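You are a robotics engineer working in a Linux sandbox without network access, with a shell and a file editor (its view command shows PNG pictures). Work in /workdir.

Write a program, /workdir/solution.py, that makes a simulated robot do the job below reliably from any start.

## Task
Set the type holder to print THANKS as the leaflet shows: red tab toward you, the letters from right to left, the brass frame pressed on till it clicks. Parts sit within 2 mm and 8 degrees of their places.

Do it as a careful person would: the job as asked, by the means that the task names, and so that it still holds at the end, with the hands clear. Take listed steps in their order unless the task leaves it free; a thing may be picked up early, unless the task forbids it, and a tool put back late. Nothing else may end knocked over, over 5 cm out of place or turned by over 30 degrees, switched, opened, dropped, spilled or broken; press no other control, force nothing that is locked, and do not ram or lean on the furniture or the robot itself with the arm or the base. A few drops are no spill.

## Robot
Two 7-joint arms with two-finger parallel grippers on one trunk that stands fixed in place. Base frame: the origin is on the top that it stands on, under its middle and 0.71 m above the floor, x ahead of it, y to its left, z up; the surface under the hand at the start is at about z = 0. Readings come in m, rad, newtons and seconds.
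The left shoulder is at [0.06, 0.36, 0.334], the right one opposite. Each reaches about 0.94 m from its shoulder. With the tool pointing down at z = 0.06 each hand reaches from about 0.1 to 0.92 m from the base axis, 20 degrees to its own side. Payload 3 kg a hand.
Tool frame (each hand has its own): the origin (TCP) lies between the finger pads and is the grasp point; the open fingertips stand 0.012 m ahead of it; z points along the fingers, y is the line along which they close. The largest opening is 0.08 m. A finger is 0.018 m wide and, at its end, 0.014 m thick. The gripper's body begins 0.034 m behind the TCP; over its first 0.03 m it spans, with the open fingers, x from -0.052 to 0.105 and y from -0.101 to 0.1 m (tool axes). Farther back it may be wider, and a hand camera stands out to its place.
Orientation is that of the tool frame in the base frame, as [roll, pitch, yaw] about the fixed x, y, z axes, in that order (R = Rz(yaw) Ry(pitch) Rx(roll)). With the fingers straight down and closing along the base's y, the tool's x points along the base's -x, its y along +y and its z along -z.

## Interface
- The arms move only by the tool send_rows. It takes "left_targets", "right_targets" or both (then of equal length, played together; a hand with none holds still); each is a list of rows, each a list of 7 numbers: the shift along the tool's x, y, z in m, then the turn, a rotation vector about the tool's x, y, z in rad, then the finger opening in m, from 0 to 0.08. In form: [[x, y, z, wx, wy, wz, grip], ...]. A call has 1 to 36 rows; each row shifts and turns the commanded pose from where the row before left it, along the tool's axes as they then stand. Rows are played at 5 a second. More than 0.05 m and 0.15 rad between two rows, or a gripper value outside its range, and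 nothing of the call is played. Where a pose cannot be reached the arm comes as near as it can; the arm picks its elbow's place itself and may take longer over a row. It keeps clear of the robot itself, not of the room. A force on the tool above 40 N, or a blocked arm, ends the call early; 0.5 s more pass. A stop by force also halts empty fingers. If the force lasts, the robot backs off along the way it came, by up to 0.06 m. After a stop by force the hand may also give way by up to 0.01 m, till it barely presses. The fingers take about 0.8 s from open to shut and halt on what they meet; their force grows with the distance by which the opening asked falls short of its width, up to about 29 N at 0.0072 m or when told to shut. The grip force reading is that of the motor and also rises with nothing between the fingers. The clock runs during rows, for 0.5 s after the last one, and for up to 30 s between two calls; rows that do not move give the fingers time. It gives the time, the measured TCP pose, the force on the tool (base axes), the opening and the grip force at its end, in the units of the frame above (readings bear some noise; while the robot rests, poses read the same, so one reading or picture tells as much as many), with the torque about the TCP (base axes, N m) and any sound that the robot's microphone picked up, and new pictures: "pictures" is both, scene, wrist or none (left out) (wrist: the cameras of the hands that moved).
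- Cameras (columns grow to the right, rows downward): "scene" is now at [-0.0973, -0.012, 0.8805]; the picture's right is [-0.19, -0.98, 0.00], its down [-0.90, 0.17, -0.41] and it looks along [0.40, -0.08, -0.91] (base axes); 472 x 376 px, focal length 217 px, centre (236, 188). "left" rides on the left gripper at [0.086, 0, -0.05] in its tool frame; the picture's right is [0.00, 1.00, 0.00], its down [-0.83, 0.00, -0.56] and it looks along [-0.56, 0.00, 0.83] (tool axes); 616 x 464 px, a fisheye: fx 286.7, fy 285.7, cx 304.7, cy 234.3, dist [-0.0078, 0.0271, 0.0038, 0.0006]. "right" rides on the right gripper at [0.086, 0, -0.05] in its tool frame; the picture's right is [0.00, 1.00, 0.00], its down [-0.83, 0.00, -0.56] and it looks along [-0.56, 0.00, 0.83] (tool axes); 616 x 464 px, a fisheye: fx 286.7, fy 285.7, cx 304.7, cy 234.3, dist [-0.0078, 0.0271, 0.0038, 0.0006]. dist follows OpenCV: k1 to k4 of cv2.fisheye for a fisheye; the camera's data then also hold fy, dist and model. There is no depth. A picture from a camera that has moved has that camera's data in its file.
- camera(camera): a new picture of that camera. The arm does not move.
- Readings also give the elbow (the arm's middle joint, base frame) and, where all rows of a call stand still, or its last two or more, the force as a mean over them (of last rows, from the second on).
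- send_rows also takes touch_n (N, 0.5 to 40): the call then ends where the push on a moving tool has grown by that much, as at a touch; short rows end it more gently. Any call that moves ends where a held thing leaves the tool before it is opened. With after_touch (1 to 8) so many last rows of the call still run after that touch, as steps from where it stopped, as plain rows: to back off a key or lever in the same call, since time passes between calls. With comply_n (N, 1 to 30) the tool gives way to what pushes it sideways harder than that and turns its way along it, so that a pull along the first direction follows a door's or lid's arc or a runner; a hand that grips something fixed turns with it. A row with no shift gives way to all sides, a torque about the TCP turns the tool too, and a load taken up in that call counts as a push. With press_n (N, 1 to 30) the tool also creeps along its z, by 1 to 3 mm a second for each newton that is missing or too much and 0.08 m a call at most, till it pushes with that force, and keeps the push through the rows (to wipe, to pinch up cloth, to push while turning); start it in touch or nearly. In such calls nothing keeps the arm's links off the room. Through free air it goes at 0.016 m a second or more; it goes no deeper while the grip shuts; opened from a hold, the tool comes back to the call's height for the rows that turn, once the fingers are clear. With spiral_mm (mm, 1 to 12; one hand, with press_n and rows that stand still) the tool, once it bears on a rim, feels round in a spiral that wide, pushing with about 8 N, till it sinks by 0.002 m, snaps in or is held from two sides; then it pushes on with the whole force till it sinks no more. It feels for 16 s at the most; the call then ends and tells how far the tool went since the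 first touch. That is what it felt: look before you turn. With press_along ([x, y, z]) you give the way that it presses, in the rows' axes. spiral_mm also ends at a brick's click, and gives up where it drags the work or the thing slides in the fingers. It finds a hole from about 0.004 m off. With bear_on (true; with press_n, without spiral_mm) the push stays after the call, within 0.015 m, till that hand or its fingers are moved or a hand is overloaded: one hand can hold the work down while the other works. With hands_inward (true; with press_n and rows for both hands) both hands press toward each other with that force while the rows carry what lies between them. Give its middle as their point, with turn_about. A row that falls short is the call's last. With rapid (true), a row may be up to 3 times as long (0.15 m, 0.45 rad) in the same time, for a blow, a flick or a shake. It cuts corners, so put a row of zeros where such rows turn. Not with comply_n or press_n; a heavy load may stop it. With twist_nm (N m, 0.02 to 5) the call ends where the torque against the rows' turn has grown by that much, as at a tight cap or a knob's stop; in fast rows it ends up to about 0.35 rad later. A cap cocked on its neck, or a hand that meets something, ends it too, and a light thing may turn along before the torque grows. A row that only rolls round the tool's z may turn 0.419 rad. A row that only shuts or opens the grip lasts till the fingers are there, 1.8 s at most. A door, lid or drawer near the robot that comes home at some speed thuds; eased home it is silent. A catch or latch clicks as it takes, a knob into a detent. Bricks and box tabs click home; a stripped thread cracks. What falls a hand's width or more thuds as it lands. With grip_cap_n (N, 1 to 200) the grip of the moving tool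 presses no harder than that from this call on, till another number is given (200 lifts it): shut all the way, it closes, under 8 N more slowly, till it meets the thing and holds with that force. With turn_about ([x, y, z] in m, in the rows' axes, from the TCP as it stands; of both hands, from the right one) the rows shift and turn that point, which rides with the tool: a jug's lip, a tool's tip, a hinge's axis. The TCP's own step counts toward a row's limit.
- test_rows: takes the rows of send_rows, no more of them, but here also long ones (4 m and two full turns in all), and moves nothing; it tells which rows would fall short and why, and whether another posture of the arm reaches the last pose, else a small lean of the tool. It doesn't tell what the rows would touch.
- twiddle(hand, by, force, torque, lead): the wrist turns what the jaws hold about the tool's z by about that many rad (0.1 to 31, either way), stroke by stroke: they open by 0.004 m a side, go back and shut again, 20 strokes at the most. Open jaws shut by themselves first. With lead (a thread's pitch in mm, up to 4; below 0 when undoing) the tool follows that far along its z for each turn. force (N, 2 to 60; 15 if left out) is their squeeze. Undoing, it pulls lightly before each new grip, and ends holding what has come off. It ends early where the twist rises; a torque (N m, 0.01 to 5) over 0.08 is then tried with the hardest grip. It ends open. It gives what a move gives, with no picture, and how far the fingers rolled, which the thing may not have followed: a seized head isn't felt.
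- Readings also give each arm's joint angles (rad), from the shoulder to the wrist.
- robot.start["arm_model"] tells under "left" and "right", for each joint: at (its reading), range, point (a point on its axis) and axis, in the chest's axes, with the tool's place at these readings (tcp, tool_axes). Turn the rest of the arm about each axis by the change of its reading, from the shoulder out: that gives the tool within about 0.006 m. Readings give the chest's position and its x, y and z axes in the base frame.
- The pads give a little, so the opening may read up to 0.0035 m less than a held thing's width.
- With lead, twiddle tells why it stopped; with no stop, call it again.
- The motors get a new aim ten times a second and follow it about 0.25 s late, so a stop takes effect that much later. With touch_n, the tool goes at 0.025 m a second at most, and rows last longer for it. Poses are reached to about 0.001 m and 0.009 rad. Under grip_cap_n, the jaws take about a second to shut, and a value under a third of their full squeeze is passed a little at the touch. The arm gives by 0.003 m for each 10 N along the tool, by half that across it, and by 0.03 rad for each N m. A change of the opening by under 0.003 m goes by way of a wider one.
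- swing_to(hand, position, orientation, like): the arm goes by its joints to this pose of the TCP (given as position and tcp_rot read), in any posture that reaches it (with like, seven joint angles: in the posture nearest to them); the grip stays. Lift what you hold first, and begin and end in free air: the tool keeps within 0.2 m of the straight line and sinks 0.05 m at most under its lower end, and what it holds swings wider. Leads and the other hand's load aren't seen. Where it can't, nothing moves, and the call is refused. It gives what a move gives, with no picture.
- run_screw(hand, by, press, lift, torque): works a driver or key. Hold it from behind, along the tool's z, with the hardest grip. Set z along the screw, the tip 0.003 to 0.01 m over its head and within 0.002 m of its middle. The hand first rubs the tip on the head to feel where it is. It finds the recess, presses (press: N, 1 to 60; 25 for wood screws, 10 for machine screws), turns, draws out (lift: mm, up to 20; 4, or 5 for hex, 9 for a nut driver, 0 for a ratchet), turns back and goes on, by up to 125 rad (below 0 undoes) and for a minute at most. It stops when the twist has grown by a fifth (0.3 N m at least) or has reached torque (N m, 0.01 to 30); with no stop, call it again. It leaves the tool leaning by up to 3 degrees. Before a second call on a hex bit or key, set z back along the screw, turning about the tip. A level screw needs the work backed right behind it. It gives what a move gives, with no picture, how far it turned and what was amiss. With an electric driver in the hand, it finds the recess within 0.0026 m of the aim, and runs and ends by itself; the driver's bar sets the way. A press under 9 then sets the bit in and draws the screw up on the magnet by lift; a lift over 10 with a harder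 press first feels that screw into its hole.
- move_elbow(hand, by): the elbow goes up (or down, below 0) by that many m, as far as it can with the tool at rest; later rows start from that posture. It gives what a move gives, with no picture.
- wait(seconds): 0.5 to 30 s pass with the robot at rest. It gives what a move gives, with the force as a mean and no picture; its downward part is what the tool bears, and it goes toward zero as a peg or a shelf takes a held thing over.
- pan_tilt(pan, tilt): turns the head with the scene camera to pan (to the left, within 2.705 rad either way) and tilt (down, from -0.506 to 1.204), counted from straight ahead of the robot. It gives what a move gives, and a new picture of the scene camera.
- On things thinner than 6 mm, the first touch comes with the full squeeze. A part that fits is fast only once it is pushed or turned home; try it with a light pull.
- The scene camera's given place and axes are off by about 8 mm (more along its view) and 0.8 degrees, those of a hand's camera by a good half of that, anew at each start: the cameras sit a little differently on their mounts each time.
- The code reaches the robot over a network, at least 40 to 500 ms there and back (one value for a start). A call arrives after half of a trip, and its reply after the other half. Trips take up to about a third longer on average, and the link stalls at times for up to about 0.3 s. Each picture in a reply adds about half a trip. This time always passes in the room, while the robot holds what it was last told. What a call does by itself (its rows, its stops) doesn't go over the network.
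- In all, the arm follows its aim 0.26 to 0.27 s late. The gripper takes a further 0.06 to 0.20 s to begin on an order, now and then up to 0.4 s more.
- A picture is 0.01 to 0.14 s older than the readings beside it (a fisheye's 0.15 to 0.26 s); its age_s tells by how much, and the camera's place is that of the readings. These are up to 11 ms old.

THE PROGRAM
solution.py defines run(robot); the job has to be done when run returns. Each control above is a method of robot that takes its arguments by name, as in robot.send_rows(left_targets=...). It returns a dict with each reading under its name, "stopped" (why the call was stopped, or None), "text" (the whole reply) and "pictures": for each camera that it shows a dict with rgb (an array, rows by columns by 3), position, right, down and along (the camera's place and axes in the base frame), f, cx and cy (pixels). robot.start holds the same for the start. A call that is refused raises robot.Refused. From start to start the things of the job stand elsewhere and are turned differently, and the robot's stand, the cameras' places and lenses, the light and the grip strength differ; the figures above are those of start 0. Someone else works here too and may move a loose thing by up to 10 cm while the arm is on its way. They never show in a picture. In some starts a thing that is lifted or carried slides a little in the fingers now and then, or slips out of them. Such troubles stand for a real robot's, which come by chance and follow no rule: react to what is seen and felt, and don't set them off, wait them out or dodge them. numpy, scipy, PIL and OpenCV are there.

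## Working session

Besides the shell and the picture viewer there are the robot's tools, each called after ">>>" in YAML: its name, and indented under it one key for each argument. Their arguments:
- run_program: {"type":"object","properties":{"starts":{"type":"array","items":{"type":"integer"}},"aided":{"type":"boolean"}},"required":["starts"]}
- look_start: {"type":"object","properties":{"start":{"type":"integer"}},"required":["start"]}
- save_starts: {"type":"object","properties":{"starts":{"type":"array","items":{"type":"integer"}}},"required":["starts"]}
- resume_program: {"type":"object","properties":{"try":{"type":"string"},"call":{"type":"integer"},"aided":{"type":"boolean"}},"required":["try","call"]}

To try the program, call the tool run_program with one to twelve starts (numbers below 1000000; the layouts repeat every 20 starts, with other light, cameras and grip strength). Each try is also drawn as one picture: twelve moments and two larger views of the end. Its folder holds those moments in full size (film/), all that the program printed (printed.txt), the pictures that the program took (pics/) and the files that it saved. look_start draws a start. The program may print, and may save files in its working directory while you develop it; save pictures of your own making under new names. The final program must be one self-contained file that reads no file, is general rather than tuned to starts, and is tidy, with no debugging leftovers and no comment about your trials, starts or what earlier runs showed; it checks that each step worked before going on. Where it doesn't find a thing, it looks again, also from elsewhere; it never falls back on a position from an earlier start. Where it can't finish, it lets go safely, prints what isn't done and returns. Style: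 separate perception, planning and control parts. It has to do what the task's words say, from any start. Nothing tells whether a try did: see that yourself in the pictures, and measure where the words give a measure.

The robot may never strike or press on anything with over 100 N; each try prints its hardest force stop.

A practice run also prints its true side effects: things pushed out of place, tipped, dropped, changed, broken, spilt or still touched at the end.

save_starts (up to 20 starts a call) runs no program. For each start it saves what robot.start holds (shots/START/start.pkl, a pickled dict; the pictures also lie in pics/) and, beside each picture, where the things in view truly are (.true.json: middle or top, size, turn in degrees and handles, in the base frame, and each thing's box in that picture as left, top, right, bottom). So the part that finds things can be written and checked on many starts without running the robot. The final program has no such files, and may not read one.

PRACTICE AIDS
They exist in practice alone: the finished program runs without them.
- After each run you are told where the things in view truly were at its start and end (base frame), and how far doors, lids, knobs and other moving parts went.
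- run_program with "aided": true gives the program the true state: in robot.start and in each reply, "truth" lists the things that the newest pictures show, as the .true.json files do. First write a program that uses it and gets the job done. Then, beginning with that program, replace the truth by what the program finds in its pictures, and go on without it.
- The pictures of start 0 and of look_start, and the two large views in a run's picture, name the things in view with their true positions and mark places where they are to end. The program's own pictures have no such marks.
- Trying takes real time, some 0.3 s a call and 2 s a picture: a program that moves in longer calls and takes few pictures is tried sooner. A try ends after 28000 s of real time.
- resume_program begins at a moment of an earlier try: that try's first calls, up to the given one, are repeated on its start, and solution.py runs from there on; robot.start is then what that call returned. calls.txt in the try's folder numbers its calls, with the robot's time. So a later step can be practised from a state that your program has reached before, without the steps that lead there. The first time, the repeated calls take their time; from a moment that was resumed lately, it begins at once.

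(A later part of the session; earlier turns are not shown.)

```bash
cd /workdir && cat src/c_views.py src/d_fitting.py src/e_search.py
```

```text
# =============================================================================
# Perception: pictures
# =============================================================================
def ramp(values, zero, one):
    return np.clip((values - zero) / (one - zero), 0, 1)


def sample(image, pixels, how=cv2.INTER_LINEAR):
    """The image's values at an array of pixels of any shape; zero outside of it."""
    flat = np.asarray(pixels, np.float32).reshape(-1, 2)
    rows = np.pad(flat, ((0, 256 - len(flat) % 256), (0, 0))).reshape(-1, 256, 2)
    values = cv2.remap(image, rows, None, how).reshape(-1, *image.shape[2:])
    return values[:len(flat)].reshape(pixels.shape[:-1] + image.shape[2:])


def camera_pose(picture):
    left, _, right = np.linalg.svd(np.c_[picture["right"], picture["down"], picture["along"]])
    return pose(picture["position"], left @ right)


RED, WOOD, BRASS, DARK = range(4)


def colour_cues(rgb):
    """How red, wooden, brassy and dark grey each pixel is against the table's grey."""
    logs = np.log(cv2.GaussianBlur(rgb.astype(np.float32), (0, 0), 0.6) + 4)
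    tones = np.dstack([logs[..., 0] - logs[..., 1], logs[..., 1] - logs[..., 2], logs[..., 1]])
    bright = tones[::4, ::4].reshape(-1, 3)
    bright = bright[bright[:, 2] > np.percentile(bright[:, 2], 35)]
    grey = np.array([0.0, 0.02, 0.0])
    for radius in (0.2, 0.14, 0.08):
        near = np.hypot(*(bright - grey)[:, :2].T) < radius
        grey = np.median(bright[near], 0) if near.any() else grey
    red, yellow, light = np.moveaxis(tones - grey.astype(np.float32), 2, 0)
    brass = ramp(yellow, 0.45, 0.62) * ramp(red, 0.55, 0.42)
    return np.dstack([
        ramp(red - 0.7 * np.maximum(yellow, 0), 0.1, 0.7),
        ramp(red, 0.04, 0.15) * ramp(yellow, 0.08, 0.22) * ramp(red, 0.55, 0.4) * (1 - brass),
        brass,
        ramp(light, -0.2, -0.5) * ramp(np.hypot(red, yellow), 0.25, 0.12)])


class Lens:
    """A hand's fisheye camera; mount is its pose in the tool's frame."""

    def __init__(self, picture, tool):
        self.focal = np.array([picture["f"], picture["fy"]])
        self.centre = np.array([picture["cx"], picture["cy"]])
        self.distortion = np.array(picture["dist"], float)
        self.size = picture["rgb"].shape[1::-1]
        self.given_mount = self.mount = inverse(tool) @ camera_pose(picture)
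        self.calibrated = False

    def project(self, points):
        radius = np.hypot(points[..., 0], points[..., 1]) + 1e-12
        angle = np.arctan2(radius, points[..., 2])
        bent = angle * np.polyval([*self.distortion[::-1], 1], angle ** 2)
        return points[..., :2] * (bent / radius)[..., None] * self.focal + self.centre

    def derivative(self, points):
        """How each point's pixel moves with the point: n x 3 x 2."""
        step = 0.01 * MM
        moved = self.project(points[:, None] + step * np.eye(3))
        return (moved - self.project(points)[:, None]) / step

    def open_part(self, gap):
        """The pixels that show the room and not the gripper or the lens's rim."""
        coarse = 4
        columns, rows = (np.arange(0, length, coarse) + (coarse - 1) / 2 for length in self.size)
        bent = (np.dstack(np.meshgrid(columns, rows)) - self.centre) / self.focal
        angles = np.linspace(0, np.pi / 2, 90)
        table = angles * np.polyval([*self.distortion[::-1], 1], angles ** 2)
        angle = np.interp(np.linalg.norm(bent, axis=2), table, angles)
        rays = np.dstack([unit(bent) * np.sin(angle)[..., None], np.cos(angle)]).reshape(-1, 3)
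        padding = (1.5 if self.calibrated else 4) * MM * np.array([[-1], [1]])
        solids = np.vstack([finger_solids(gap), HAND_SOLIDS[:2]]) + padding
        hidden = hidden_by(solids, transform(self.mount, rays), self.mount[:3, 3])
        shown = ~hidden.reshape(angle.shape) & (angle < 63 * DEG)
        shown = cv2.resize(shown.astype(np.float32), self.size, interpolation=cv2.INTER_NEAREST)
        return cv2.erode(shown, np.ones((7, 7)), borderValue=0)


class View:
    """A picture from a hand's camera, with the tool's pose as it was taken."""

    def __init__(self, lens, rgb, tool, gap):
        self.lens, self.tool, self.gap = lens, tool, gap
        self.rgb = rgb.astype(np.float32)
        self.cues = colour_cues(rgb)
        self.update()

    def update(self):
        """To be called when the lens's mount has been corrected."""
        self.shown = self.lens.open_part(self.gap)

    @property
    def camera(self):
        return self.tool @ self.lens.mount

    @property
    def eye(self):
        return self.camera[:3, 3]

    def project(self, points):
        return self.lens.project(transform(inverse(self.camera), points))

    def sees(self, points, others=()):
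        seen = sample(self.shown, self.project(points)) > 0.5
        for other in others:
            seen &= ~other.hides(points, self.eye)
        return seen

    def pixels_of(self, grid, height):
        """The pixel of each cell of a level grid."""
        return grid.refine(self.project(grid.knots(height)))


class Grid:
    """Square cells on a level plane; rows run along x and columns along y."""

    KNOT = 7

    def __init__(self, middle, half_size, cell):
        self.cell = cell
        self.shape = tuple(2 * np.round(np.broadcast_to(half_size, 2) / cell).astype(int) + 1)
        self.origin = np.array(middle[:2]) - (np.array(self.shape) - 1) / 2 * cell

    def index(self, points):
        return np.round((points[..., :2] - self.origin) / self.cell).astype(int)

    def place(self, index, height=0.0):
        level = self.origin + np.asarray(index) * self.cell
        return np.concatenate([level, np.zeros_like(level[..., :1]) + height], -1)

    def cells(self, height=0.0):
        return self.place(np.moveaxis(np.indices(self.shape), 0, -1), height)

    def highest(self, points):
        """The height of the highest of the points in each cell."""
        heights, index = np.zeros(self.shape, np.float32), self.index(points)
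        inside = self.holds(index)
        np.maximum.at(heights, tuple(index[inside].T), points[inside, 2])
        return heights

    def read(self, layer, points):
        return layer[tuple(np.clip(self.index(points), 0, np.array(self.shape) - 1).T)]

    def grown(self, layer, radius):
        size = 2 * int(round(radius / self.cell)) + 1
        shape = cv2.MORPH_RECT if size <= 3 else cv2.MORPH_ELLIPSE
        return cv2.dilate(layer, cv2.getStructuringElement(shape, (size, size)))

    def holds(self, index):
        return ((index >= 0) & (index < self.shape)).all(-1)

    def knots(self, height):
        counts = np.array(self.shape) // self.KNOT + 2
        return self.place(np.moveaxis(np.indices(counts), 0, -1) * self.KNOT, height)

    def refine(self, at_knots):
        """Values at the knots, interpolated for every cell."""
        fine = cv2.resize(at_knots.astype(np.float32), None, fx=self.KNOT, fy=self.KNOT)
        skip = self.KNOT // 2
        return np.ascontiguousarray(fine[skip:skip + self.shape[0], skip:skip + self.shape[1]])


def mean_cues(views, grid, height):
    """The colour cues on a level plane, as a mean over the views that show it."""
    total, count = 0, 0
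    for view in views:
        pixels = view.pixels_of(grid, height)
        shown = sample(view.shown, pixels)[..., None]
        total, count = total + shown * sample(view.cues, pixels), count + shown
    return total / np.maximum(count, 1)


# =============================================================================
# Perception: fitting a model's edges to pictures
# =============================================================================
EDGE_CONTRAST = 0.035
PIXEL_NOISE = 1.5


def spread(level, height, tilt, yaw):
    """How far off a pose may be, in mm and degrees along the base's axes."""
    return np.r_[np.array([level, level, height]) * MM, np.array([tilt, tilt, yaw]) * DEG]


LOOSE, RESTING = spread(10, 10, 20, 20), spread(10, 0.1, 0.05, 10)


def moved(thing_pose, step):
    """The pose shifted along and turned about the base's axes, about its own origin."""
    return placed(turn(*step[3:]) @ thing_pose, thing_pose[:3, 3] + step[:3])


def visible_edges(thing, view, others=()):
    """The edges that the view shows, in the thing's own frame."""
    edges = thing.shape.edges
    edges = edges[~thing.hides(transform(thing.pose, edges.points), view.eye)]
    eye = transform(inverse(thing.pose), view.eye)
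    if thing.shape is BLOCK and thing.letter and unit(eye - LETTER_LEVEL * UP)[2] > 0.45:
        # The outline of a raised letter is its foot on the near side, its top on the far.
        raised = LETTER_EDGES[thing.letter]
        lift = -MM * np.tanh(8 * raised.outward @ unit(eye))
        edges += Edges(raised.points + lift[:, None] * UP, raised.along, raised.outward)
    return edges[view.sees(transform(thing.pose, edges.points), others)]


def edge_offsets(view, pixels, normals, reach, darker):
    """How far along its normal the picture's edge lies from each pixel, and its contrast."""
    steps = np.arange(-reach - 1, reach + 1.01, 0.5)
    line = pixels[:, None] + steps[:, None] * normals[:, None]
    aside = 1.2 * (normals[:, ::-1] * (1, -1))[:, None]
    profile = sum(sample(view.rgb, line + k * aside, cv2.INTER_CUBIC) for k in (-1, 0, 1)) / 3
    change = profile[:, 2:] - profile[:, :-2]
    strength = np.linalg.norm(change, axis=2) * ~(darker[:, None] & (change.sum(2) > 0))
    steps, rows = steps[1:-1], np.arange(len(pixels))
    peaks = (strength[:, 1:-1] >= strength[:, :-2]) & (strength[:, 1:-1] >= strength[:, 2:])
    favoured = strength[:, 1:-1] * peaks * np.exp(-(steps[1:-1] / reach) ** 2)
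    best = favoured.argmax(1) + 1
    before, peak, after = (strength[rows, best + k] for k in (-1, 0, 1))
    fraction = 0.5 * (before - after) / np.minimum(before - 2 * peak + after, -1e-6)
    brightness = np.linalg.norm(profile[rows, best + 1], axis=1) + 40
    return steps[best] + 0.5 * np.clip(fraction, -0.5, 0.5), peak * favoured.any(1) / brightness


class Matches:
    """Where a view shows the edges of a thing, searched near where they should be."""

    def __init__(self, thing, view, reach, others=()):
        edges = visible_edges(thing, view, others)
        seen_from = inverse(view.camera) @ thing.pose
        points = transform(seen_from, edges.points)
        rates = view.lens.derivative(points)
        along, outward = (np.einsum("ni,nij->nj", way @ seen_from[:3, :3].T, rates)
                          for way in (edges.along, edges.outward * (1, 1, 0)))
        normals = unit(along[:, ::-1] * (1, -1))
        self.normals = np.where((normals * outward).sum(1, keepdims=True) < 0, -normals, normals)
        self.view, self.points = view, edges.points
        self.offsets = self.contrast = np.zeros(len(points))
        pixels = view.lens.project(points)
        pocket_rim = (np.abs(edges.points[:, :2]) < (75 * MM, 20 * MM)).all(1)
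        darker = pocket_rim & (thing.shape is HOLDER)
        if len(points):
            self.offsets, self.contrast = edge_offsets(view, pixels, self.normals, reach, darker)
        self.targets = pixels + self.offsets[:, None] * self.normals

    def equations(self, thing_pose, tolerance):
        """Weighted misses in pixels, and their rates with the thing's and the camera's pose."""
        camera = self.view.camera
        world = transform(thing_pose, self.points)
        local = transform(inverse(camera), world)
        misses = ((self.targets - self.view.lens.project(local)) * self.normals).sum(1)
        rate = np.einsum("nij,nj->ni", self.view.lens.derivative(local), self.normals)
        world_rate = rate @ camera[:3, :3].T
        rates = np.c_[world_rate, np.cross(world - thing_pose[:3, 3], world_rate),
                      -rate, -np.cross(local, rate)]
        trust = ramp(self.contrast, 0.5 * EDGE_CONTRAST, 3 * EDGE_CONTRAST)
        weights = np.sqrt(trust / (1 + (misses / tolerance) ** 2)) / PIXEL_NOISE
        return misses * weights, rates * weights[:, None]


def solve(thing_pose, matches, tolerance, anchor, prior, lens=None):
    """The pose that best meets the matches; with a lens, its mount is corrected too."""
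    for _ in range(3):
        misses, rates = zip(*(match.equations(thing_pose, tolerance) for match in matches))
        misses, rates = np.concatenate(misses), np.vstack(rates)
        back = np.r_[anchor[:3, 3] - thing_pose[:3, 3],
                     Rotation.from_matrix(anchor[:3, :3] @ thing_pose[:3, :3].T).as_rotvec()]
        holds = prior if prior.ndim == 2 else np.diag(1 / prior)
        if lens:
            back = np.r_[back, offset(lens.mount, lens.given_mount)]
            holds = block_diag(holds, np.diag(1 / spread(5, 6, 0.7, 0.7)))
        step = np.linalg.lstsq(np.vstack([rates[:, :len(back)], holds]),
                               np.r_[misses, holds @ back], rcond=None)[0]
        thing_pose = moved(thing_pose, step[:6])
        if lens:
            lens.mount = lens.mount @ nudge(step[6:])
    return thing_pose


def fit(thing, views, prior=LOOSE, others=(), reaches=(4, 3, 2, 2), anchor=None):
    """The thing, moved till its edges lie on those in the pictures."""
    anchor = thing.pose if anchor is None else anchor
    for reach in reaches:
        matches = [Matches(thing, view, reach, others) for view in views]
        thing = thing.at(solve(thing.pose, matches, reach / 4, anchor, prior))
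    return thing


def agreement(thing, views, others=()):
    """The share of the thing's edges that the pictures show where they should be."""
    matches = [Matches(thing, view, 2, others) for view in views]
    hits = np.concatenate([ramp(match.contrast, 0.5 * EDGE_CONTRAST, 1.5 * EDGE_CONTRAST)
                           * ramp(np.abs(match.offsets), 1.5, 0.6) for match in matches])
    return hits.sum() / max(len(hits), 40)


# =============================================================================
# Perception: searching for things
# =============================================================================
# Level regions (x, y in mm) of each large thing: the cue that they should show, its weight,
# the outer box and the inner box that is left out.
COLOUR_PATTERNS = {
    "holder": [(DARK, 1.0, (156, 44), (140, 24)), (DARK, -0.6, (190, 78), (170, 58)),
               (RED, 0.7, (28, (-35, -25)), None)],
    "frame": [(BRASS, 1.0, (164, 52), (140, 23)), (BRASS, -0.5, (130, 14), None),
              (BRASS, -1.0, (196, 84), (176, 64))],
    "board": [(WOOD, 1.0, (256, 286), (200, 230)), (WOOD, -1.0, (300, 330), (266, 296))],
}


def match_colours(shape, cues, grid, height, count=1):
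    """The level poses at which the cues look most like the shape."""
    reach = np.linalg.norm(shape.corners[:, :2], axis=1).max() + 30 * MM
    cells = Grid((0, 0), reach, grid.cell).cells()

    def inside(points, sizes):
        solid = box(*sizes, 1)
        return ((points >= solid[0]) & (points <= solid[1])).all(-1)

    best, best_yaw = np.full(grid.shape, -np.inf), np.zeros(grid.shape)
    for yaw in np.arange(0, 360 if shape is HOLDER else 180, 4) * DEG:
        points, kernels = transform(turn(z=-yaw), cells), {}
        for cue, weight, outer, inner in COLOUR_PATTERNS[shape.name]:
            region = inside(points, outer) & ~(inside(points, inner) if inner else np.False_)
            kernels[cue] = kernels.get(cue, 0) + weight * region / region.sum()
        score = sum(cv2.filter2D(cues[..., cue], -1, kernel, borderType=cv2.BORDER_CONSTANT)
                    for cue, kernel in kernels.items())
        best_yaw, best = np.where(score > best, yaw, best_yaw), np.maximum(score, best)
    peaks = np.argwhere((best == ndimage.maximum_filter(best, int(0.08 / grid.cell))) & (best > 0.3))
    peaks = sorted(map(tuple, peaks), key=lambda peak: -best[peak])[:count]
    return [pose(grid.place(peak, height)) @ turn(z=best_yaw[peak]) for peak in peaks]


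def edge_field(image):
    """Each cell's edge as a complex number: strength up to 1, and twice its direction."""
    image = cv2.GaussianBlur(image, (0, 0), 0.7)
    change = (cv2.Sobel(image, -1, 1, 0) * 1j + cv2.Sobel(image, -1, 0, 1)) / 8
    squared = (change ** 2).sum(2) / (np.linalg.norm(image, axis=2) + 40) ** 2
    return -squared / (np.abs(squared) + EDGE_CONTRAST ** 2)


class Patch:
    """What a view shows round a point, laid on the level plane through that point."""

    def __init__(self, view, centre, radius, span, cell):
        self.eye, self.centre = view.eye, centre
        self.lean = (centre - self.eye)[:2] / (self.eye[2] - centre[2])
        self.steps = int(np.ceil(span / cell))
        self.grid = Grid(centre, radius * (1 + np.abs(self.lean)) + span + 4 * cell, cell)
        pixels = view.pixels_of(self.grid, centre[2])
        shown, cues = sample(view.shown, pixels), sample(view.cues, pixels)
        edges = edge_field(sample(view.rgb, pixels, cv2.INTER_CUBIC))
        layers = np.stack([edges, cues[..., WOOD] + cues[..., BRASS] - 1, cues[..., RED]]) * shown
        self.windows = sliding_window_view(layers.astype(np.complex64),
                                           (2 * self.steps + 1,) * 2, axis=(1, 2))

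    def lay(self, points):
        rays = points - self.eye
        return (self.eye + rays * (self.centre[2] - self.eye[2]) / rays[:, 2:])[:, :2]

    def gather(self, layer, points, weights):
        index = np.clip(self.grid.index(self.lay(points)) - self.steps,
                        0, np.array(self.windows.shape[1:3]) - 1)
        return np.tensordot(weights.astype(np.complex64), self.windows[layer, index[:, 0], index[:, 1]], 1).real

    def scores(self, thing):
        """How well the thing meets the patch, for each level shift."""
        edges = thing.shape.edges
        points = transform(thing.pose, edges.points)
        seen = ~thing.hides(points, self.eye)
        points, along = points[seen], edges.along[seen] @ thing.pose[:3, :3].T
        run = (self.lay(points + MM * along) - self.lay(points)) @ (1, 1j)
        score = self.gather(0, points, np.conj(run ** 2) / (np.abs(run) + 1e-9)) / np.abs(run).sum()
        if thing.shape is BLOCK:
            for layer, weight, spots in ((1, 0.6, WOOD_SPOTS), (2, 0.5, LETTER_SPOTS)):
                points = transform(thing.pose, spots)
                points = points[~thing.hides(points, self.eye)]
                score += self.gather(layer, points, np.full(len(points), weight / len(spots)))
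        return score


def sweep(shape, turns, centre, views, span, lifts=(0,), cell=1.25 * MM):
    """The best place near centre for each of the turns: (score, thing), best first."""
    radius = np.linalg.norm(shape.corners, axis=1).max()
    slack = np.abs(lifts).max()
    patches = [Patch(view, centre, radius, span + slack, cell) for view in views]
    steps = int(span / cell)
    starts = [[np.clip(np.round(lift * patch.lean / cell).astype(int) + patch.steps - steps,
                       0, 2 * (patch.steps - steps)) for patch in patches] for lift in lifts]
    results = []
    for turned in turns:
        thing = Thing(shape, placed(turned, centre))
        maps = [patch.scores(thing) for patch in patches]
        total = np.array([sum(scores[i:i + 2 * steps + 1, j:j + 2 * steps + 1]
                              for scores, (i, j) in zip(maps, row)) for row in starts])
        total[np.add(lifts, thing.bottom) < -3 * MM] = -np.inf
        level, i, j = np.unravel_index(total.argmax(), total.shape)
        step = shift((i - steps) * cell, (j - steps) * cell, lifts[level])
        results.append((total[level, i, j] / len(views), thing.at(step @ thing.pose)))
    return sorted(results, key=lambda result: -result[0])


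def snap(thing, views, span=12 * MM, yaws=(0,), lifts=(0,)):
    """The thing at the place nearby where its edges are met best."""
    turns = [turn(z=yaw * DEG) @ thing.pose for yaw in yaws]
    return thing.at(sweep(thing.shape, turns, thing.position, views, span, lifts)[0][1].pose)


def showing(thing, views, share=0.6):
    points = transform(thing.pose, thing.shape.edges.points)
    return [view for view in views if view.sees(points).mean() > share]


def calibrate(lens, holder, views, others=()):
    """Correct the camera's mount from views of the holder; gives the holder's true pose."""
    usable = showing(holder, views, 0.4)
    holder = snap(holder, usable, yaws=range(-4, 5, 2))
    guesses = [snap(holder, [view]) for view in usable]
    anchor = holder.pose
    for reach in (3, 4, 3, 2, 2, 2):
        matches = [Matches(guess, view, reach, others) for guess, view in zip(guesses, usable)]
        tolerance = 10 if holder.pose is anchor else reach / 4
        holder = holder.at(solve(holder.pose, matches, tolerance, anchor, LOOSE, lens))
        guesses = [holder] * len(usable)
    lens.calibrated = True
    for view in views:
        view.update()
    return holder


def find_large(shape, views, grid, height):
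    """The holder, the frame or the board, found anywhere on the grid."""
    found = []
    for guess in match_colours(shape, mean_cues(views, grid, height), grid, height, 2):
        thing = Thing(shape, guess)
        usable = showing(thing, views, 0.3)
        if usable:
            lifts = (0,) if shape is BOARD else np.arange(-15, 16, 3) * MM
            thing = snap(thing, usable, 8 * MM, range(-4, 5, 2), lifts)
            prior = RESTING if shape is BOARD else LOOSE
            thing = fit(thing, usable, prior, reaches=(5, 5, 4, 3, 2, 2))
            found.append((agreement(thing, usable), thing))
    score, thing = max(found, key=lambda pair: pair[0], default=(0, None))
    return thing if score > 0.4 else None
```

```bash
cd /workdir && cat src/f_stereo.py src/g_blocks.py src/h_scene.py
```

```text
# =============================================================================
# Perception: heights from several views
# =============================================================================
def fine_detail(view):
    """The picture's brightness without its soft shadows, and where it is shown."""
    light = np.log(view.rgb @ np.float32([0.25, 0.35, 0.4]) + 30)
    detail = cv2.GaussianBlur(light, (0, 0), 0.6) - cv2.GaussianBlur(light, (0, 0), 2.5)
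    return np.dstack([detail, cv2.erode(view.shown, np.ones((5, 5)))])


def shared_edges(views, details, grid, height):
    """For each cell of a level plane, how well the views agree on an edge there."""
    total = energy = count = 0
    for view, detail in zip(views, details):
        light, shown = cv2.split(sample(detail, view.pixels_of(grid, height)))
        slope = np.stack([cv2.Sobel(light, -1, 1, 0), cv2.Sobel(light, -1, 0, 1)]) / 8
        slope *= shown / (cv2.magnitude(*slope) + 0.02)
        total, energy, count = total + slope, energy + (slope ** 2).sum(0), count + shown
    shared = ((total ** 2).sum(0) - energy) / np.maximum(count * (count - 1), 1)
    shared, energy = (cv2.GaussianBlur(layer, (0, 0), 1.2)
                      for layer in (shared, energy / np.maximum(count, 1)))
    return shared / (energy + 0.06) - 1.2 / np.maximum(count, 1) ** 1.5


def edge_points(views, grid, heights):
    """Points in the room at which the views agree on an edge, and their colour cues."""
    details = [fine_detail(view) for view in views]
    scores = np.array([shared_edges(views, details, grid, height) for height in heights])
    peaks = (scores > 0.4) & (scores == ndimage.maximum_filter1d(scores, 5, axis=0))
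    level, *index = np.nonzero(peaks)
    beside = np.max([scores[(np.clip(level + k, 0, len(heights) - 1), *index)] for k in (-3, 3)], 0)
    points, scores = grid.place(np.transpose(index), heights[level][:, None]), scores[peaks]

    # A pixel shows one point only: keep those that are the best along most of their rays.
    wins = votes = cues = 0
    for view in views:
        pixels = view.project(points)
        seen = sample(view.shown, pixels) > 0.5
        columns, rows = np.clip(np.round(pixels).astype(int), 0, np.array(view.lens.size) - 1).T
        best = np.zeros(view.shown.shape, np.float32)
        np.maximum.at(best, (rows, columns), scores)
        best = cv2.dilate(best, np.ones((3, 3)))
        wins, votes = wins + seen * (scores > best[rows, columns] - 0.12), votes + seen
        cues = cues + seen[:, None] * view.cues[rows, columns]
    kept = (wins > 0.55 * votes) & (scores > beside + 0.2)
    return points[kept], cues[kept] / votes[kept, None]


# =============================================================================
# Perception: letter blocks
# =============================================================================
def turns_of(tilts, ways, yaw_step, yaw_range=360):
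    """Turns of a block: tipped by each tilt about each level way of its own, then yawed."""
    return [turn(z=yaw * DEG) @ turn(*(tilt * DEG * np.array([np.cos(way * DEG), np.sin(way * DEG)])))
            for tilt in tilts for way in ways for yaw in range(0, yaw_range, yaw_step)]


UPRIGHT_TURNS = turns_of([0], [0], 10, 180)
RESTING_TURNS = (UPRIGHT_TURNS + turns_of([90], [90], 10) + turns_of([103], [0], 10)
                 + turns_of([180], [0], 10, 180) + turns_of([30], [0, 45, 90, 135], 20))
OTHER_TURNS = turns_of([45, 65, 90, 120, 150], [0, 45, 90, 135], 20)
SMALL_TURNS = [turn(*(np.array(angles) * DEG)) for angles in itertools.product((-9, 0, 9), repeat=3)]
FACE = Grid((0, 0), 9 * MM, 0.75 * MM).cells(LETTER_LEVEL)
FACE_PRINTS = {(letter, quarter): np.rot90(ramp(gap_to_strokes(letter, FACE), 1.2 * MM, -0.6 * MM), quarter)
               for letter in STROKES for quarter in range(4)}


def read_letter(block, views, others=()):
    """The block with its letter, turned to suit it, and how sure that is (None if unseen)."""
    points = transform(block.pose, FACE)
    total = weights = 0
    for view in views:
        eye = transform(inverse(block.pose), view.eye) - LETTER_LEVEL * UP
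        if unit(eye)[2] > 0.4:
            seen = view.sees(points.reshape(-1, 3), others).reshape(FACE.shape[:2])
            weight = seen * (unit(eye)[2] ** 3 / (eye @ eye))
            total = total + weight * sample(view.cues[..., RED].copy(), view.project(points))
            weights = weights + weight
    if np.mean(weights > 0) < 0.8:
        return block, None
    red = (total / (weights + 1e-9))[weights > 0]
    scores = {key: unit(red - red.mean()) @ unit(face[weights > 0] - face[weights > 0].mean())
              for key, face in FACE_PRINTS.items()}
    letter, quarter = max(scores, key=scores.get)
    score = scores[letter, quarter] * ramp(red.std(), 0.05, 0.15)
    if score < 0.65:
        return Thing(BLOCK, block.pose), score
    return Thing(BLOCK, block.pose @ turn(z=quarter * np.pi / 2), letter), score


def block_score(block, views, others=()):
    """How well edges and colours of the pictures bear the block out, up to 1."""
    points = transform(block.pose, WOOD_SPOTS)
    cues = np.vstack([sample(view.cues, view.project(points[view.sees(points, [block, *others])]))
                      for view in views])
    wooden = np.minimum(cues[:, WOOD] + cues[:, BRASS], 1).sum() / max(len(cues), 1)
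    return agreement(block, views, others) * ramp(wooden, 0.3, 0.9)


def refine_block(block, views, others=(), prior=LOOSE):
    """(score, block) with the edges fitted and the letter read where it shows."""
    block = fit(block, views, prior, others, (3, 2, 2))
    block, sureness = read_letter(block, views, others)
    block = fit(block, views, prior, others, (3, 2, 2))
    block, sureness = read_letter(block, views, others)
    factor = 0.9 if sureness is None else 0.6 + 0.4 * ramp(sureness, 0.3, 0.85)
    return block_score(block, views, others) * factor, block


def nearest_views(point, views, count):
    around = point + corners(box(24, 24, 20))
    usable = [view for view in views if view.sees(around).mean() > 0.8]
    return sorted(usable, key=lambda view: np.linalg.norm(view.eye - point))[:count]


def find_block(near, views, others=(), span=12 * MM):
    """(score, block) for the block that best explains the pictures near a point."""
    views = nearest_views(near, views, 6)
    best = (0, None)
    if len(views) < 2:
        return best
    lifts = np.arange(-12, 12.1, 2.5) * MM
    for turns, count, enough in ((UPRIGHT_TURNS, 1, 0.6), (RESTING_TURNS, 5, 0.6), (OTHER_TURNS, 4, 0)):
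        tried = []
        for _, guess in sweep(BLOCK, turns, near, views, span, lifts):
            if len(tried) < count and all(turn_between(guess, other) > 25 * DEG for other in tried):
                tried.append(guess)
        for guess in tried:
            closer = [small @ guess.pose for small in SMALL_TURNS]
            guess = sweep(BLOCK, closer, guess.position, views, 3 * MM, lifts[3:-3])[0][1]
            best = max(best, refine_block(guess, views, others), key=lambda pair: pair[0])
        if best[0] > enough and (turns is not UPRIGHT_TURNS or best[1].letter):
            break
    return best


def turn_between(first, second):
    """The angle between two things that look the same after a half turn."""
    return min(np.linalg.norm(offset(first.pose, second.pose @ turn(z=half))[3:]) for half in (0, np.pi))


def block_seeds(points, cues, views, grid, taken):
    """Places that may hold a block, likeliest first: raised warm edges, or wood off the board.

    taken holds the heights of what is known already.
    """
    warm = (cues[:, RED] + cues[:, WOOD] > 0.35) & (points[:, 2] > 15 * MM) & (points[:, 2] < 70 * MM)
    top = grid.highest(points[warm])
    wood = (mean_cues(views, grid, 12 * MM)[..., WOOD] > 0.7) & (grid.grown(taken, 4 * MM) == 0)
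    raised, heights, wood = (cv2.GaussianBlur(layer.astype(np.float32), (0, 0), 7 * MM / grid.cell)
                             for layer in (top > 0, top, wood))
    strength = raised + 0.5 * wood
    peaks = (strength == ndimage.maximum_filter(strength, int(16 * MM / grid.cell))) & (strength > 0.06)
    level = np.where(raised > 0.03, heights / (raised + 1e-9) - 10 * MM, 0)
    order = sorted(map(tuple, np.argwhere(peaks)), key=lambda peak: -strength[peak])
    return [grid.place(peak, max(level[peak], 13 * MM)) for peak in order]


# =============================================================================
# Perception: the whole scene
# =============================================================================
LEAFLET_WIDTH, LEAFLET_HEIGHT = 0.43, 0.28
LEAST_CLUTTER = 10 * MM


class Trouble(Exception):
    """A step did not go as planned; the scene has to be looked at afresh."""


@dataclass
class Scene:
    """What stands where. A thing that a hand holds is not part of it."""

    grid: Grid
    clutter: np.ndarray
    board: Thing
    holder: Thing
    frame: Thing
    blocks: list = field(default_factory=list)
    filled: set = field(default_factory=set)

    @property
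    def seated(self):
        return [Thing(BLOCK, self.holder.pose @ pocket(index), WORD[index]) for index in self.filled]

    def things(self, *without):
        loose = [thing for thing in (self.board, self.holder, self.frame, *self.blocks)
                 if thing is not None and thing not in without]
        return loose + (self.seated if self.holder in loose else [])

    def near(self, thing, reach=0.12):
        """The other things that may hide a part of it."""
        return [other for other in self.things(thing, self.board)
                if other.gap_to(thing.position[None])[0] < reach]

    def remove(self, thing):
        self.blocks = [block for block in self.blocks if block is not thing]
        self.frame = None if thing is self.frame else self.frame


def seat_error(thing, seat, half_turn):
    """The largest distance of a corner from where it is when the thing is seated."""
    turns = (0, np.pi) if half_turn else (0,)
    here = transform(thing.pose, thing.shape.corners)
    return min(np.linalg.norm(transform(seat @ turn(z=angle), thing.shape.corners) - here, axis=1).max()
               for angle in turns)


def is_seated(block, holder, index):
    return (block.letter == WORD[index] and
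            seat_error(block, holder.pose @ pocket(index), block.letter in HALF_TURN_LETTERS) < 2.5 * MM)


def frame_is_on(frame, holder):
    return seat_error(frame, holder.pose @ FRAME_SEAT, True) < 2 * MM


def levelled(thing):
    """The thing without a tilt that is only noise."""
    if tilt_of(thing.pose) > 2 * DEG:
        return thing
    return thing.at(pose(thing.position) @ turn(z=yaw_of(thing.pose)))


def leaflet_heights(points, grid, board):
    """The heights of the leaning leaflet, from the plane that most high points lie on."""
    heights = np.zeros(grid.shape, np.float32)
    points = points[(points[:, 2] > 20 * MM) & (board.gap_to(points * (1, 1, 0)) > 30 * MM)]
    best = np.zeros(0, bool)
    for picks in np.random.default_rng(0).integers(len(points) or 1, size=(300 * (len(points) > 0), 3)):
        normal = unit(np.cross(*(points[picks[1:]] - points[picks[0]])))
        if 0.1 < abs(normal[2]) < 0.8:
            best = max(best, np.abs((points - points[picks[0]]) @ normal) < 2.5 * MM, key=np.sum)
    if best.sum() < 600:
        return heights
    middle = points[best].mean(0)
    normal = np.linalg.svd(points[best] - middle, full_matrices=False)[2][2]
    along = unit(np.cross(normal, UP))
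    along *= np.sign((middle - board.position) @ along)
    near_end = np.percentile((points[best] - middle) @ along, 0.5) - 25 * MM
    cells = grid.cells() - middle
    beside = (cells @ along > near_end) & (cells @ along < near_end + LEAFLET_WIDTH + 0.03)
    return np.clip(10 * MM - cells @ normal / normal[2], 0, LEAFLET_HEIGHT).astype(np.float32) * beside


def unexplained(points, things):
    """Whether each point lies neither at one of the things nor right over the holder or frame."""
    apart = np.ones(len(points), bool)
    for thing in things:
        apart &= thing.gap_to(points) > 4.5 * MM
    return apart


def clutter_heights(points, grid):
    """A height map from stray edge points; what stands high is taken to widen downward."""
    company = cKDTree(points).query_ball_point(points, 5 * MM, return_length=True)
    points = points[company >= np.where(points[:, 2] > 20 * MM, 22, 8)]
    heights = grid.highest(np.c_[points[:, :2], np.maximum(points[:, 2] + MM, LEAST_CLUTTER)])
    cone = np.where(heights > 40 * MM, heights, 0)
    for _ in range(int(0.05 / grid.cell)):
        cone = np.maximum(cone, grid.grown(cone, grid.cell) - 2.2 * grid.cell)
    return np.maximum(heights, cone)


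def is_plausible(block, others):
    """It neither floats nor sinks into something else."""
    skin = block.skin
    solid = [other for other in others if other.shape is not HOLDER or tilt_of(block.pose) > 20 * DEG]
    sunk = any(np.mean(other.gap_to(skin) == 0) > 0.25 for other in solid)
    borne = block.bottom < 15 * MM or any(other.gap_to(skin).min() < 3 * MM for other in others)
    return borne and not sunk and block.bottom > -4 * MM


def pocket_block(holder, index, views, others):
    """The block that stands in a pocket, if one does."""
    guess = Thing(BLOCK, holder.pose @ pocket(index))
    views = nearest_views(transform(guess.pose, LETTER_LEVEL * UP), views, 4)
    block, _ = read_letter(guess, views, others)
    if block.letter is None:
        return None
    return fit(block, views, spread(2, 3, 3, 3), others, (3, 2, 2))


def read_scene(views, grid, board):
    """Everything on the table, from views all over it."""
    coarse = Grid(grid.cells().mean((0, 1)), np.array(grid.shape) * grid.cell / 2, 3 * MM)
    frame = find_large(FRAME, views, coarse, 27 * MM)
    holder = find_large(HOLDER, views, coarse, 34 * MM)
    if frame and frame.bottom > 16 * MM and not (holder and distance(holder.pose, frame.pose) > 0.03):
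        holder = holder_under(frame, views)
    if not (frame and holder):
        raise Trouble("the holder or the frame is not to be seen")
    scene = Scene(grid, None, board, levelled(holder), frame)
    for index in range(len(WORD)):
        block = pocket_block(scene.holder, index, views, scene.things(board))
        if block and is_seated(block, scene.holder, index):
            scene.filled.add(index)

    points, cues = edge_points(views, grid, np.r_[-6:54:2, 54:130:3] * MM)
    leaflet = leaflet_heights(points, grid, board)
    stray = (grid.read(grid.grown(leaflet, 6 * MM), points) == 0) & unexplained(points, scene.things())
    taken = np.maximum(leaflet, grid.highest(np.vstack([thing.skin for thing in scene.things()])))
    for seed in block_seeds(points[stray], cues[stray], views, grid, taken)[:16]:
        if board.gap_to(seed[None])[0] < 0.2 and all(block.gap_to(seed[None])[0] > 6 * MM
                                                     for block in scene.blocks):
            score, block = find_block(seed, views, scene.things(board))
            if score > 0.42 and is_plausible(block, scene.things()):
                scene.blocks.append(block)
    points = points[stray & unexplained(points, scene.blocks) & (points[:, 2] > -3 * MM)]
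    scene.clutter = np.maximum(leaflet, clutter_heights(points, grid))
    return scene


def holder_under(frame, views):
    """The holder that the frame lies on, told by its red tab."""
    guesses = [Thing(HOLDER, levelled(frame).pose @ inverse(FRAME_SEAT) @ turn(z=angle)) for angle in (0, np.pi)]
    tab = surface_points(box(20, (-32, -29), (-16, -16)), 2 * MM)

    def redness(holder):
        return sum(sample(view.cues, view.project(transform(holder.pose, tab)))[:, RED].mean() for view in views)

    holder = max(guesses, key=redness)
    holder.pose[2, 3] = 22 * MM + BOARD_HEIGHT * (frame.bottom > 20 * MM)
    return holder
```

```bash
cd /workdir && cat src/i_reach.py src/k_control.py src/m_survey.py dev/hook_survey.py dev/dv.py dev/t6.py dev/par.sh build.sh; ls runs; ls shots/0 shots/0/*
```

```text
# =============================================================================
# Planning: where an arm can go
# =============================================================================
class Reach:
    """A rough model of an arm's reach, for ranking poses and for turning the right way round."""

    WRIST_BACK, WRIST_ASIDE = 0.207, 0.088

    def __init__(self, start, side):
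        chest = pose(start["chest position"], np.transpose(start["chest axes"]))
        self.shoulder = transform(chest, start["arm_model"][side]["point"][1])
        self.outward = 1 if side == "left" else -1

    def easy_yaw(self, tool):
        """The hand's yaw at this place with the last joint in the middle of its range."""
        way = tool[:2, 3] - self.shoulder[:2]
        return np.arctan2(way[1], way[0]) - self.outward * 45 * DEG

    def yaw(self, tool):
        easy = self.easy_yaw(tool)
        return easy + wrap(yaw_of(tool @ FINGERS_DOWN) - easy)

    def strain(self, tool):
        """0 for an easy pose, 1 at the end of the arm's reach."""
        back = transform(tool, (0, 0, -self.WRIST_BACK))
        inward = (self.shoulder - back) * (1, 1, 0)
        wrist = back + self.WRIST_ASIDE * unit(inward - tool[:3, 2] * (inward @ tool[:3, 2]))
        span = np.linalg.norm(wrist - self.shoulder)
        twist = abs(self.yaw(tool) - self.easy_yaw(tool)) / DEG
        return max(0, (0.3 - span) / 0.08, (span - 0.62) / 0.08, (twist - 115) / 40)

    def stages(self, start, end, step, angle):
        """Poses on the straight way to the end, the last one included."""
        yaws = np.array([self.yaw(start), self.yaw(end)])
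        tilts = np.array([offset(turn(z=yaw), tool @ FINGERS_DOWN)[3:] for yaw, tool in zip(yaws, (start, end))])
        turning = np.hypot(yaws[1] - yaws[0], np.linalg.norm(tilts[1] - tilts[0]))
        count = int(np.ceil(max(distance(start, end) / step, turning / angle, 1)))
        shares = [np.array([1 - share, share]) for share in np.arange(1, count + 1) / count]
        return [pose(share @ (start[:3, 3], end[:3, 3])) @ turn(z=share @ yaws)
                @ turn(*share @ tilts) @ FINGERS_DOWN for share in shares]

    def parking(self):
        return tool_pose((self.shoulder[0] + 0.34, self.shoulder[1] + self.outward * 0.12, 0.42))


def camera_at(lens_mount, eye, yaw, pitch):
    """The tool pose that puts the camera at the eye."""
    tool = tool_pose((0, 0, 0), yaw, pitch)
    return placed(tool, eye - transform(tool, lens_mount[:3, 3]))


def aimed_at(lens_mount, target, yaw, pitch, away):
    """The tool pose from which the camera looks straight at the target."""
    along = (tool_pose((0, 0, 0), yaw, pitch) @ lens_mount)[:3, 2]
    return camera_at(lens_mount, target - away * along, yaw, pitch)


# =============================================================================
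# Control: one arm
# =============================================================================
FULL_OPENING = 0.08
MOST_ROWS = 36


class Arm:
    """Moves a hand through poses given in the base frame, and takes its pictures."""

    def __init__(self, robot, side):
        self.robot, self.side = robot, side
        self.reach = Reach(robot.start, side)
        self.read(robot.start)
        self.aim, self.opening = self.tool, FULL_OPENING
        self.held = self.lens = None

    def read(self, reply):
        self.reply = reply
        self.tool = pose(reply[f"{self.side}_position"],
                         Rotation.from_euler("xyz", reply[f"{self.side}_tcp_rot"]).as_matrix())
        self.gap = reply[f"{self.side}_finger_gap"]

    def rows(self, poses, step, angle):
        """Rows through the poses, with a still row at each corner."""
        rows, last = [], self.aim
        for target in poses:
            rows += [[0.0] * 6] * bool(rows)
            for stage in self.reach.stages(last, target, step, angle):
                rows.append(offset(last, stage).tolist())
                last = stage
        return [row + [float(self.opening)] for row in rows]

    def send(self, rows, **options):
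        self.read(self.robot.send_rows(**{f"{self.side}_targets": rows}, **options))
        for row in rows:
            self.aim = self.aim @ nudge(row[:6])
        miss = offset(self.aim, self.tool)
        astray = np.linalg.norm(miss[:3]) > 5 * MM or np.linalg.norm(miss[3:]) > 2 * DEG
        if self.reply["stopped"] or "press_n" in options or astray:
            self.aim = self.tool
        return self.reply["stopped"] or (astray and "press_n" not in options and "out of reach")

    def still(self, count):
        return [[0.0] * 6 + [float(self.opening)]] * count

    def move(self, *poses, step=0.04, rest=0, **options):
        """Go through the poses; Trouble if the hand is stopped on the way."""
        rows = self.rows(poses, step, 0.13) + self.still(rest)
        for first in range(0, len(rows), MOST_ROWS):
            stopped = self.send(rows[first:first + MOST_ROWS], **options)
            if stopped:
                raise Trouble(f"the {self.side} hand was stopped: {stopped}")

    def can_follow(self, poses):
        rows = self.rows(poses, 0.2, 0.8)
        rows = [row for row in rows if any(row[:6])] or rows
        try:
            reply = self.robot.test_rows(**{f"{self.side}_targets": rows})
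        except self.robot.Refused:
            return False
        return "fall short" not in reply["text"]

    def look(self, *poses):
        """Go through the poses, come to rest and take a picture."""
        if poses:
            self.move(*poses)
        self.send(self.still(2), pictures="wrist")
        picture = self.reply["pictures"][self.side]
        self.lens = self.lens or Lens(picture, self.tool)
        return View(self.lens, picture["rgb"], self.tool, self.gap)

    def grip(self, opening):
        self.opening = min(opening, FULL_OPENING)
        self.send(self.still(2))

    def settle(self, target, tolerance, tries=3):
        """Correct the aim till the hand's reading is at the target."""
        for _ in range(tries):
            miss = offset(self.tool, target)
            if np.linalg.norm(miss[:3]) < tolerance and np.linalg.norm(miss[3:]) < 0.5 * DEG:
                break
            self.move(self.aim @ nudge(miss))

    def feel_toward(self, target, force, step):
        """Go slowly to the target; whether something was touched before."""
        return bool(self.send(self.rows([target], step, 0.05)[:MOST_ROWS], touch_n=force))


# =============================================================================
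# The job: looking round
# =============================================================================
# Camera places for a survey: ahead of and outward from the board's middle, height, and pitch.
SURVEY_PLACES = [(-0.04, 0.19, 0.31, 22), (0.11, 0.19, 0.31, 20), (0.15, 0.055, 0.32, 18),
                 (0.04, 0.07, 0.31, 28), (-0.07, 0.05, 0.28, 18)]
TRAVEL_HEIGHT = 0.38


class Surveyor:
    """Takes the pictures from which the whole scene is read."""

    def __init__(self, arms):
        self.arms = arms
        self.board = None

    def park(self, arm):
        """Raise the hand clear of everything and take it out of the way."""
        parking = arm.reach.parking()
        if distance(arm.tool, parking) > 0.02:
            raised = placed(arm.aim, [*arm.aim[:2, 3], max(arm.aim[2, 3], TRAVEL_HEIGHT)])
            arm.move(raised, parking)

    def find_board(self):
        """Look from high up, from one place after another, till the board is seen."""
        for arm, (ahead, aside) in itertools.product(self.arms, [(0.36, 0.05), (0.36, 0.3), (0.55, 0.15)]):
            view = arm.look(tool_pose((ahead, aside * arm.reach.outward, 0.42), pitch=25 * DEG))
            grid = Grid(view.eye, 0.5, 5 * MM)
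            found = match_colours(BOARD, mean_cues([view], grid, BOARD_HEIGHT), grid, BOARD_HEIGHT)
            self.park(arm)
            if found:
                return Thing(BOARD, found[0])
        raise Trouble("the board is not to be seen")

    def overview(self, arm, jitter):
        middle, views = self.board.position * (1, 1, 0), []
        for ahead, aside, height, pitch in SURVEY_PLACES:
            eye = middle + (ahead, aside * arm.reach.outward, height) + jitter
            tool = camera_at(arm.lens.mount, eye, 0, pitch * DEG)
            if not views:
                arm.move(placed(tool, [*tool[:2, 3], TRAVEL_HEIGHT]))
            views.append(arm.look(tool))
        return views

    def calibrate(self, arm, views):
        """Add views of the holder from other sides and correct the camera's mount by them."""
        grid = Grid(self.board.position, 0.3, 3 * MM)
        found = match_colours(HOLDER, mean_cues(views, grid, 32 * MM), grid, 34 * MM)
        if not found:
            raise Trouble("the holder is not to be seen")
        holder = Thing(HOLDER, found[0])
        for yaws in ((20, 40), (80, 100), (140, 160)):
            poses = [aimed_at(arm.lens.mount, holder.position, -arm.reach.outward * yaw * DEG, pitch * DEG, 0.22)
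                     for yaw in yaws for pitch in (15, 25, 35, 45)]
            tool = min(poses, key=arm.reach.strain)
            if arm.can_follow([tool]):
                views.append(arm.look(tool))
        calibrate(arm.lens, holder, views)

    def survey(self, jitter=(0, 0, 0)):
        for arm in self.arms:
            self.park(arm)
            arm.lens = arm.lens or arm.look().lens
        self.board = self.board or self.find_board()
        views = []
        for arm in self.arms:
            own = self.overview(arm, jitter)
            if not arm.lens.calibrated:
                self.calibrate(arm, own)
            self.park(arm)
            views += own
        self.board = find_large(BOARD, views, Grid(self.board.position, 0.3, 4 * MM), BOARD_HEIGHT)
        if self.board is None:
            raise Trouble("the board is not to be seen")
        near, far = 0.09, self.board.position[0] + 0.38
        grid = Grid(((near + far) / 2, self.board.position[1]), ((far - near) / 2, 0.37), 1.5 * MM)
        return read_scene(views, grid, self.board)


import pickle
def run(robot):
    arms=[Arm(robot,s) for s in ('right','left')]
    def grab(views,grid,board):
        pickle.dump(dict(views=[(0 if v.lens is arms[0].lens else 1,v.rgb.astype('u1'),v.tool,v.gap) for v in views],lens=[vars(a.lens) for a in arms],board=board.pose,truth=TR),open('sv.pkl','wb'))
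        print(len(views),[np.round(offset(a.lens.given_mount,a.lens.mount)[:3]*1e3,1).tolist() for a in arms],arms[0].reply['time_s'])
    TR={}; rd=Arm.read
    def read(self,reply):
        rd(self,reply)
        for t in reply.get('truth') or []: TR[t['name']]=t
    Arm.read=read
    globals()['read_scene']=grab
    Surveyor(arms).survey()
import sys; sys.path[:0]=['/workdir','/workdir/dev']
from lib import *
import lib, pickle, time
from data import load
from mont import mont
np.set_printoptions(precision=3,suppress=True,linewidth=200)
def toolof(d,h): return pose(d[h+'_position'],Rotation.from_euler('xyz',d[h+'_tcp_rot']).as_matrix())
def views_of(L):
    t,h,d=L[0]; lens=Lens(d['pictures'][h],toolof(d,h))
    V=[View(lens,d['pictures'][h]['rgb'],toolof(d,h),d[h+'_finger_gap']) for t,h,d in L]
    for v,l in zip(V,L): v.tag=l[0]
    return lens,V
def crop(view,things,centre=None,half=60,k=4,others=()):
    c=view.project(np.array(centre if centre is not None else things[0].position)); 
    M=np.array([[k,0,k*(half-c[0])],[0,k,k*(half-c[1])]])
    im=cv2.convertScaleAbs(cv2.warpAffine(view.rgb[...,::-1],M,(2*half*k,2*half*k),flags=cv2.INTER_CUBIC),alpha=1.4)
    for t in things:
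        e=visible_edges(t,view,others)
        for u in view.project(transform(t.pose,e.points)): cv2.circle(im,tuple((M@np.r_[u,1]*16).astype(int)),16,(255,255,0),-1,cv2.LINE_AA,4)
    return im
def save(ims,cols,name='a'): cv2.imwrite(f'/workdir/v/{name}.png',mont(ims,cols))
def calibrated(s):
    st,L,th=load(s); lens,V=views_of(L); lens.mount,H,F,B=pickle.load(open(f'/workdir/data/cal{s}.pkl','rb')); lens.calibrated=True
    [v.update() for v in V]
    return V,th,Thing(HOLDER,H),Thing(FRAME,F),Thing(BOARD,B)
def hcol(h):
    u=np.interp(h,[0,.012,.04,.08,.2],[0,70,170,220,255]).astype('u1'); im=cv2.applyColorMap(u,cv2.COLORMAP_TURBO); im[h<-.005]=0; return im
def ortho(V,g,z):
    S=[sample(v.rgb,v.pixels_of(g,z)) for v in V]; W=[sample(v.shown,v.pixels_of(g,z))[...,None] for v in V]
    return cv2.convertScaleAbs((sum(s*w for s,w in zip(S,W))/(sum(W)+1e-3))[...,::-1],alpha=1.3)
import glob,os
def sv(s):
    f=f'/workdir/data/sv{s}.pkl'
    if not os.path.exists(f): os.system(f"cp {sorted(glob.glob(f'/workdir/runs/*_start{s}/sv.pkl'))[-1]} {f}")
    d=pickle.load(open(f,'rb')); lenses=[]
    for l in d['lens']:
        o=Lens.__new__(Lens); o.__dict__.update(l); lenses.append(o)
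    return [View(lenses[k],rgb,tool,gap) for k,rgb,tool,gap in d['views']],Thing(BOARD,d['board']),d['truth']
def pack(sc): return dict(grid=sc.grid,clutter=sc.clutter,board=sc.board.pose,holder=sc.holder.pose,frame=sc.frame.pose,blocks=[(b.pose,b.letter) for b in sc.blocks],filled=sc.filled)
def unpack(d): return Scene(d['grid'],d['clutter'],Thing(BOARD,d['board']),Thing(HOLDER,d['holder']),Thing(FRAME,d['frame']),[Thing(BLOCK,p,l) for p,l in d['blocks']],set(d['filled']))
def scene_of(s): return unpack(pickle.load(open(f'/workdir/data/scene{s}.pkl','rb')))
def draw_scene(sc,k=1.0):
    h=np.maximum(sc.clutter,sc.grid.highest(np.vstack([t.skin for t in sc.things()]))); h=np.where(h>0,h,-1)
    return cv2.resize(hcol(h)[::-1,::-1],None,fx=k,fy=k,interpolation=0)
from dv import *
for s in map(int,sys.argv[1:]):
    V,B,th=sv(s); t0=time.time()
    near, far = 0.09, B.position[0] + 0.38
    g = Grid(((near + far) / 2, B.position[1]), ((far - near) / 2, 0.37), 1.5 * MM)
    sc=read_scene(V,g,B); line=[]; used=[]
    for n in 'thanksel':
        t=th.get(f'letter {n} block')
        if not t: continue
        b=min(sc.blocks,key=lambda x:np.linalg.norm(x.position-t['centre'])); e=np.linalg.norm(transform(b.pose,[0,0,.002])-t['centre'])*1e3; used.append(b)
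        yaw=np.degrees(np.arctan2(b.pose[1,0],b.pose[0,0]))-t['yaw']; per=180 if n in 'hns' else 360; yaw=(yaw+per/2)%per-per/2
        bad=e>1.6 or abs(tilt_of(b.pose)/DEG-t['tilt'])>3 or (b.letter or '').lower()!=n or (t['tilt']<5 and abs(yaw)>2)
        if bad: line.append(f"{n}[{b.letter} e{e:.1f} t{tilt_of(b.pose)/DEG:.0f}/{t['tilt']}"+(f" y{yaw:.0f}]" if t['tilt']<5 else ']'))
    print(s,len(V),' '.join(line),'extra',[(b.position.round(3).tolist(),b.letter) for b in sc.blocks if b not in used],'Hz %.1f'%(sc.holder.position[2]*1e3),'t%.0f'%(time.time()-t0),flush=True)
    pickle.dump(pack(sc),open(f'/workdir/data/scene{s}.pkl','wb'))
#!/bin/bash
cd /workdir/dev; export OMP_NUM_THREADS=1 OPENBLAS_NUM_THREADS=1
python $1 0 1 2 3 4 5 6 7 8 9 > /tmp/o1 2>&1 & python $1 10 11 12 13 14 15 16 17 18 19 >/tmp/o2 2>&1; wait; cat /tmp/o1 /tmp/o2
#!/bin/bash
cd /workdir && cat src/*.py > lib.py
002_start1
003_start0
004_start0
005_start0
006_start0
007_start0
008_start6
009_start6
010_start11
011_start0
011_start1
011_start2
011_start3
011_start4
011_start5
011_start6
011_start7
011_start8
011_start9
012_start10
012_start12
012_start13
012_start14
012_start15
012_start16
012_start17
012_start18
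012_start19
013_start13
013_start3
shots/0/start.pkl

shots/0:
pics
start.pkl

shots/0/pics:
000_left.json
000_left.png
000_left.true.json
000_right.json
000_right.png
000_right.true.json
000_scene.json
000_scene.png
000_scene.true.json
```

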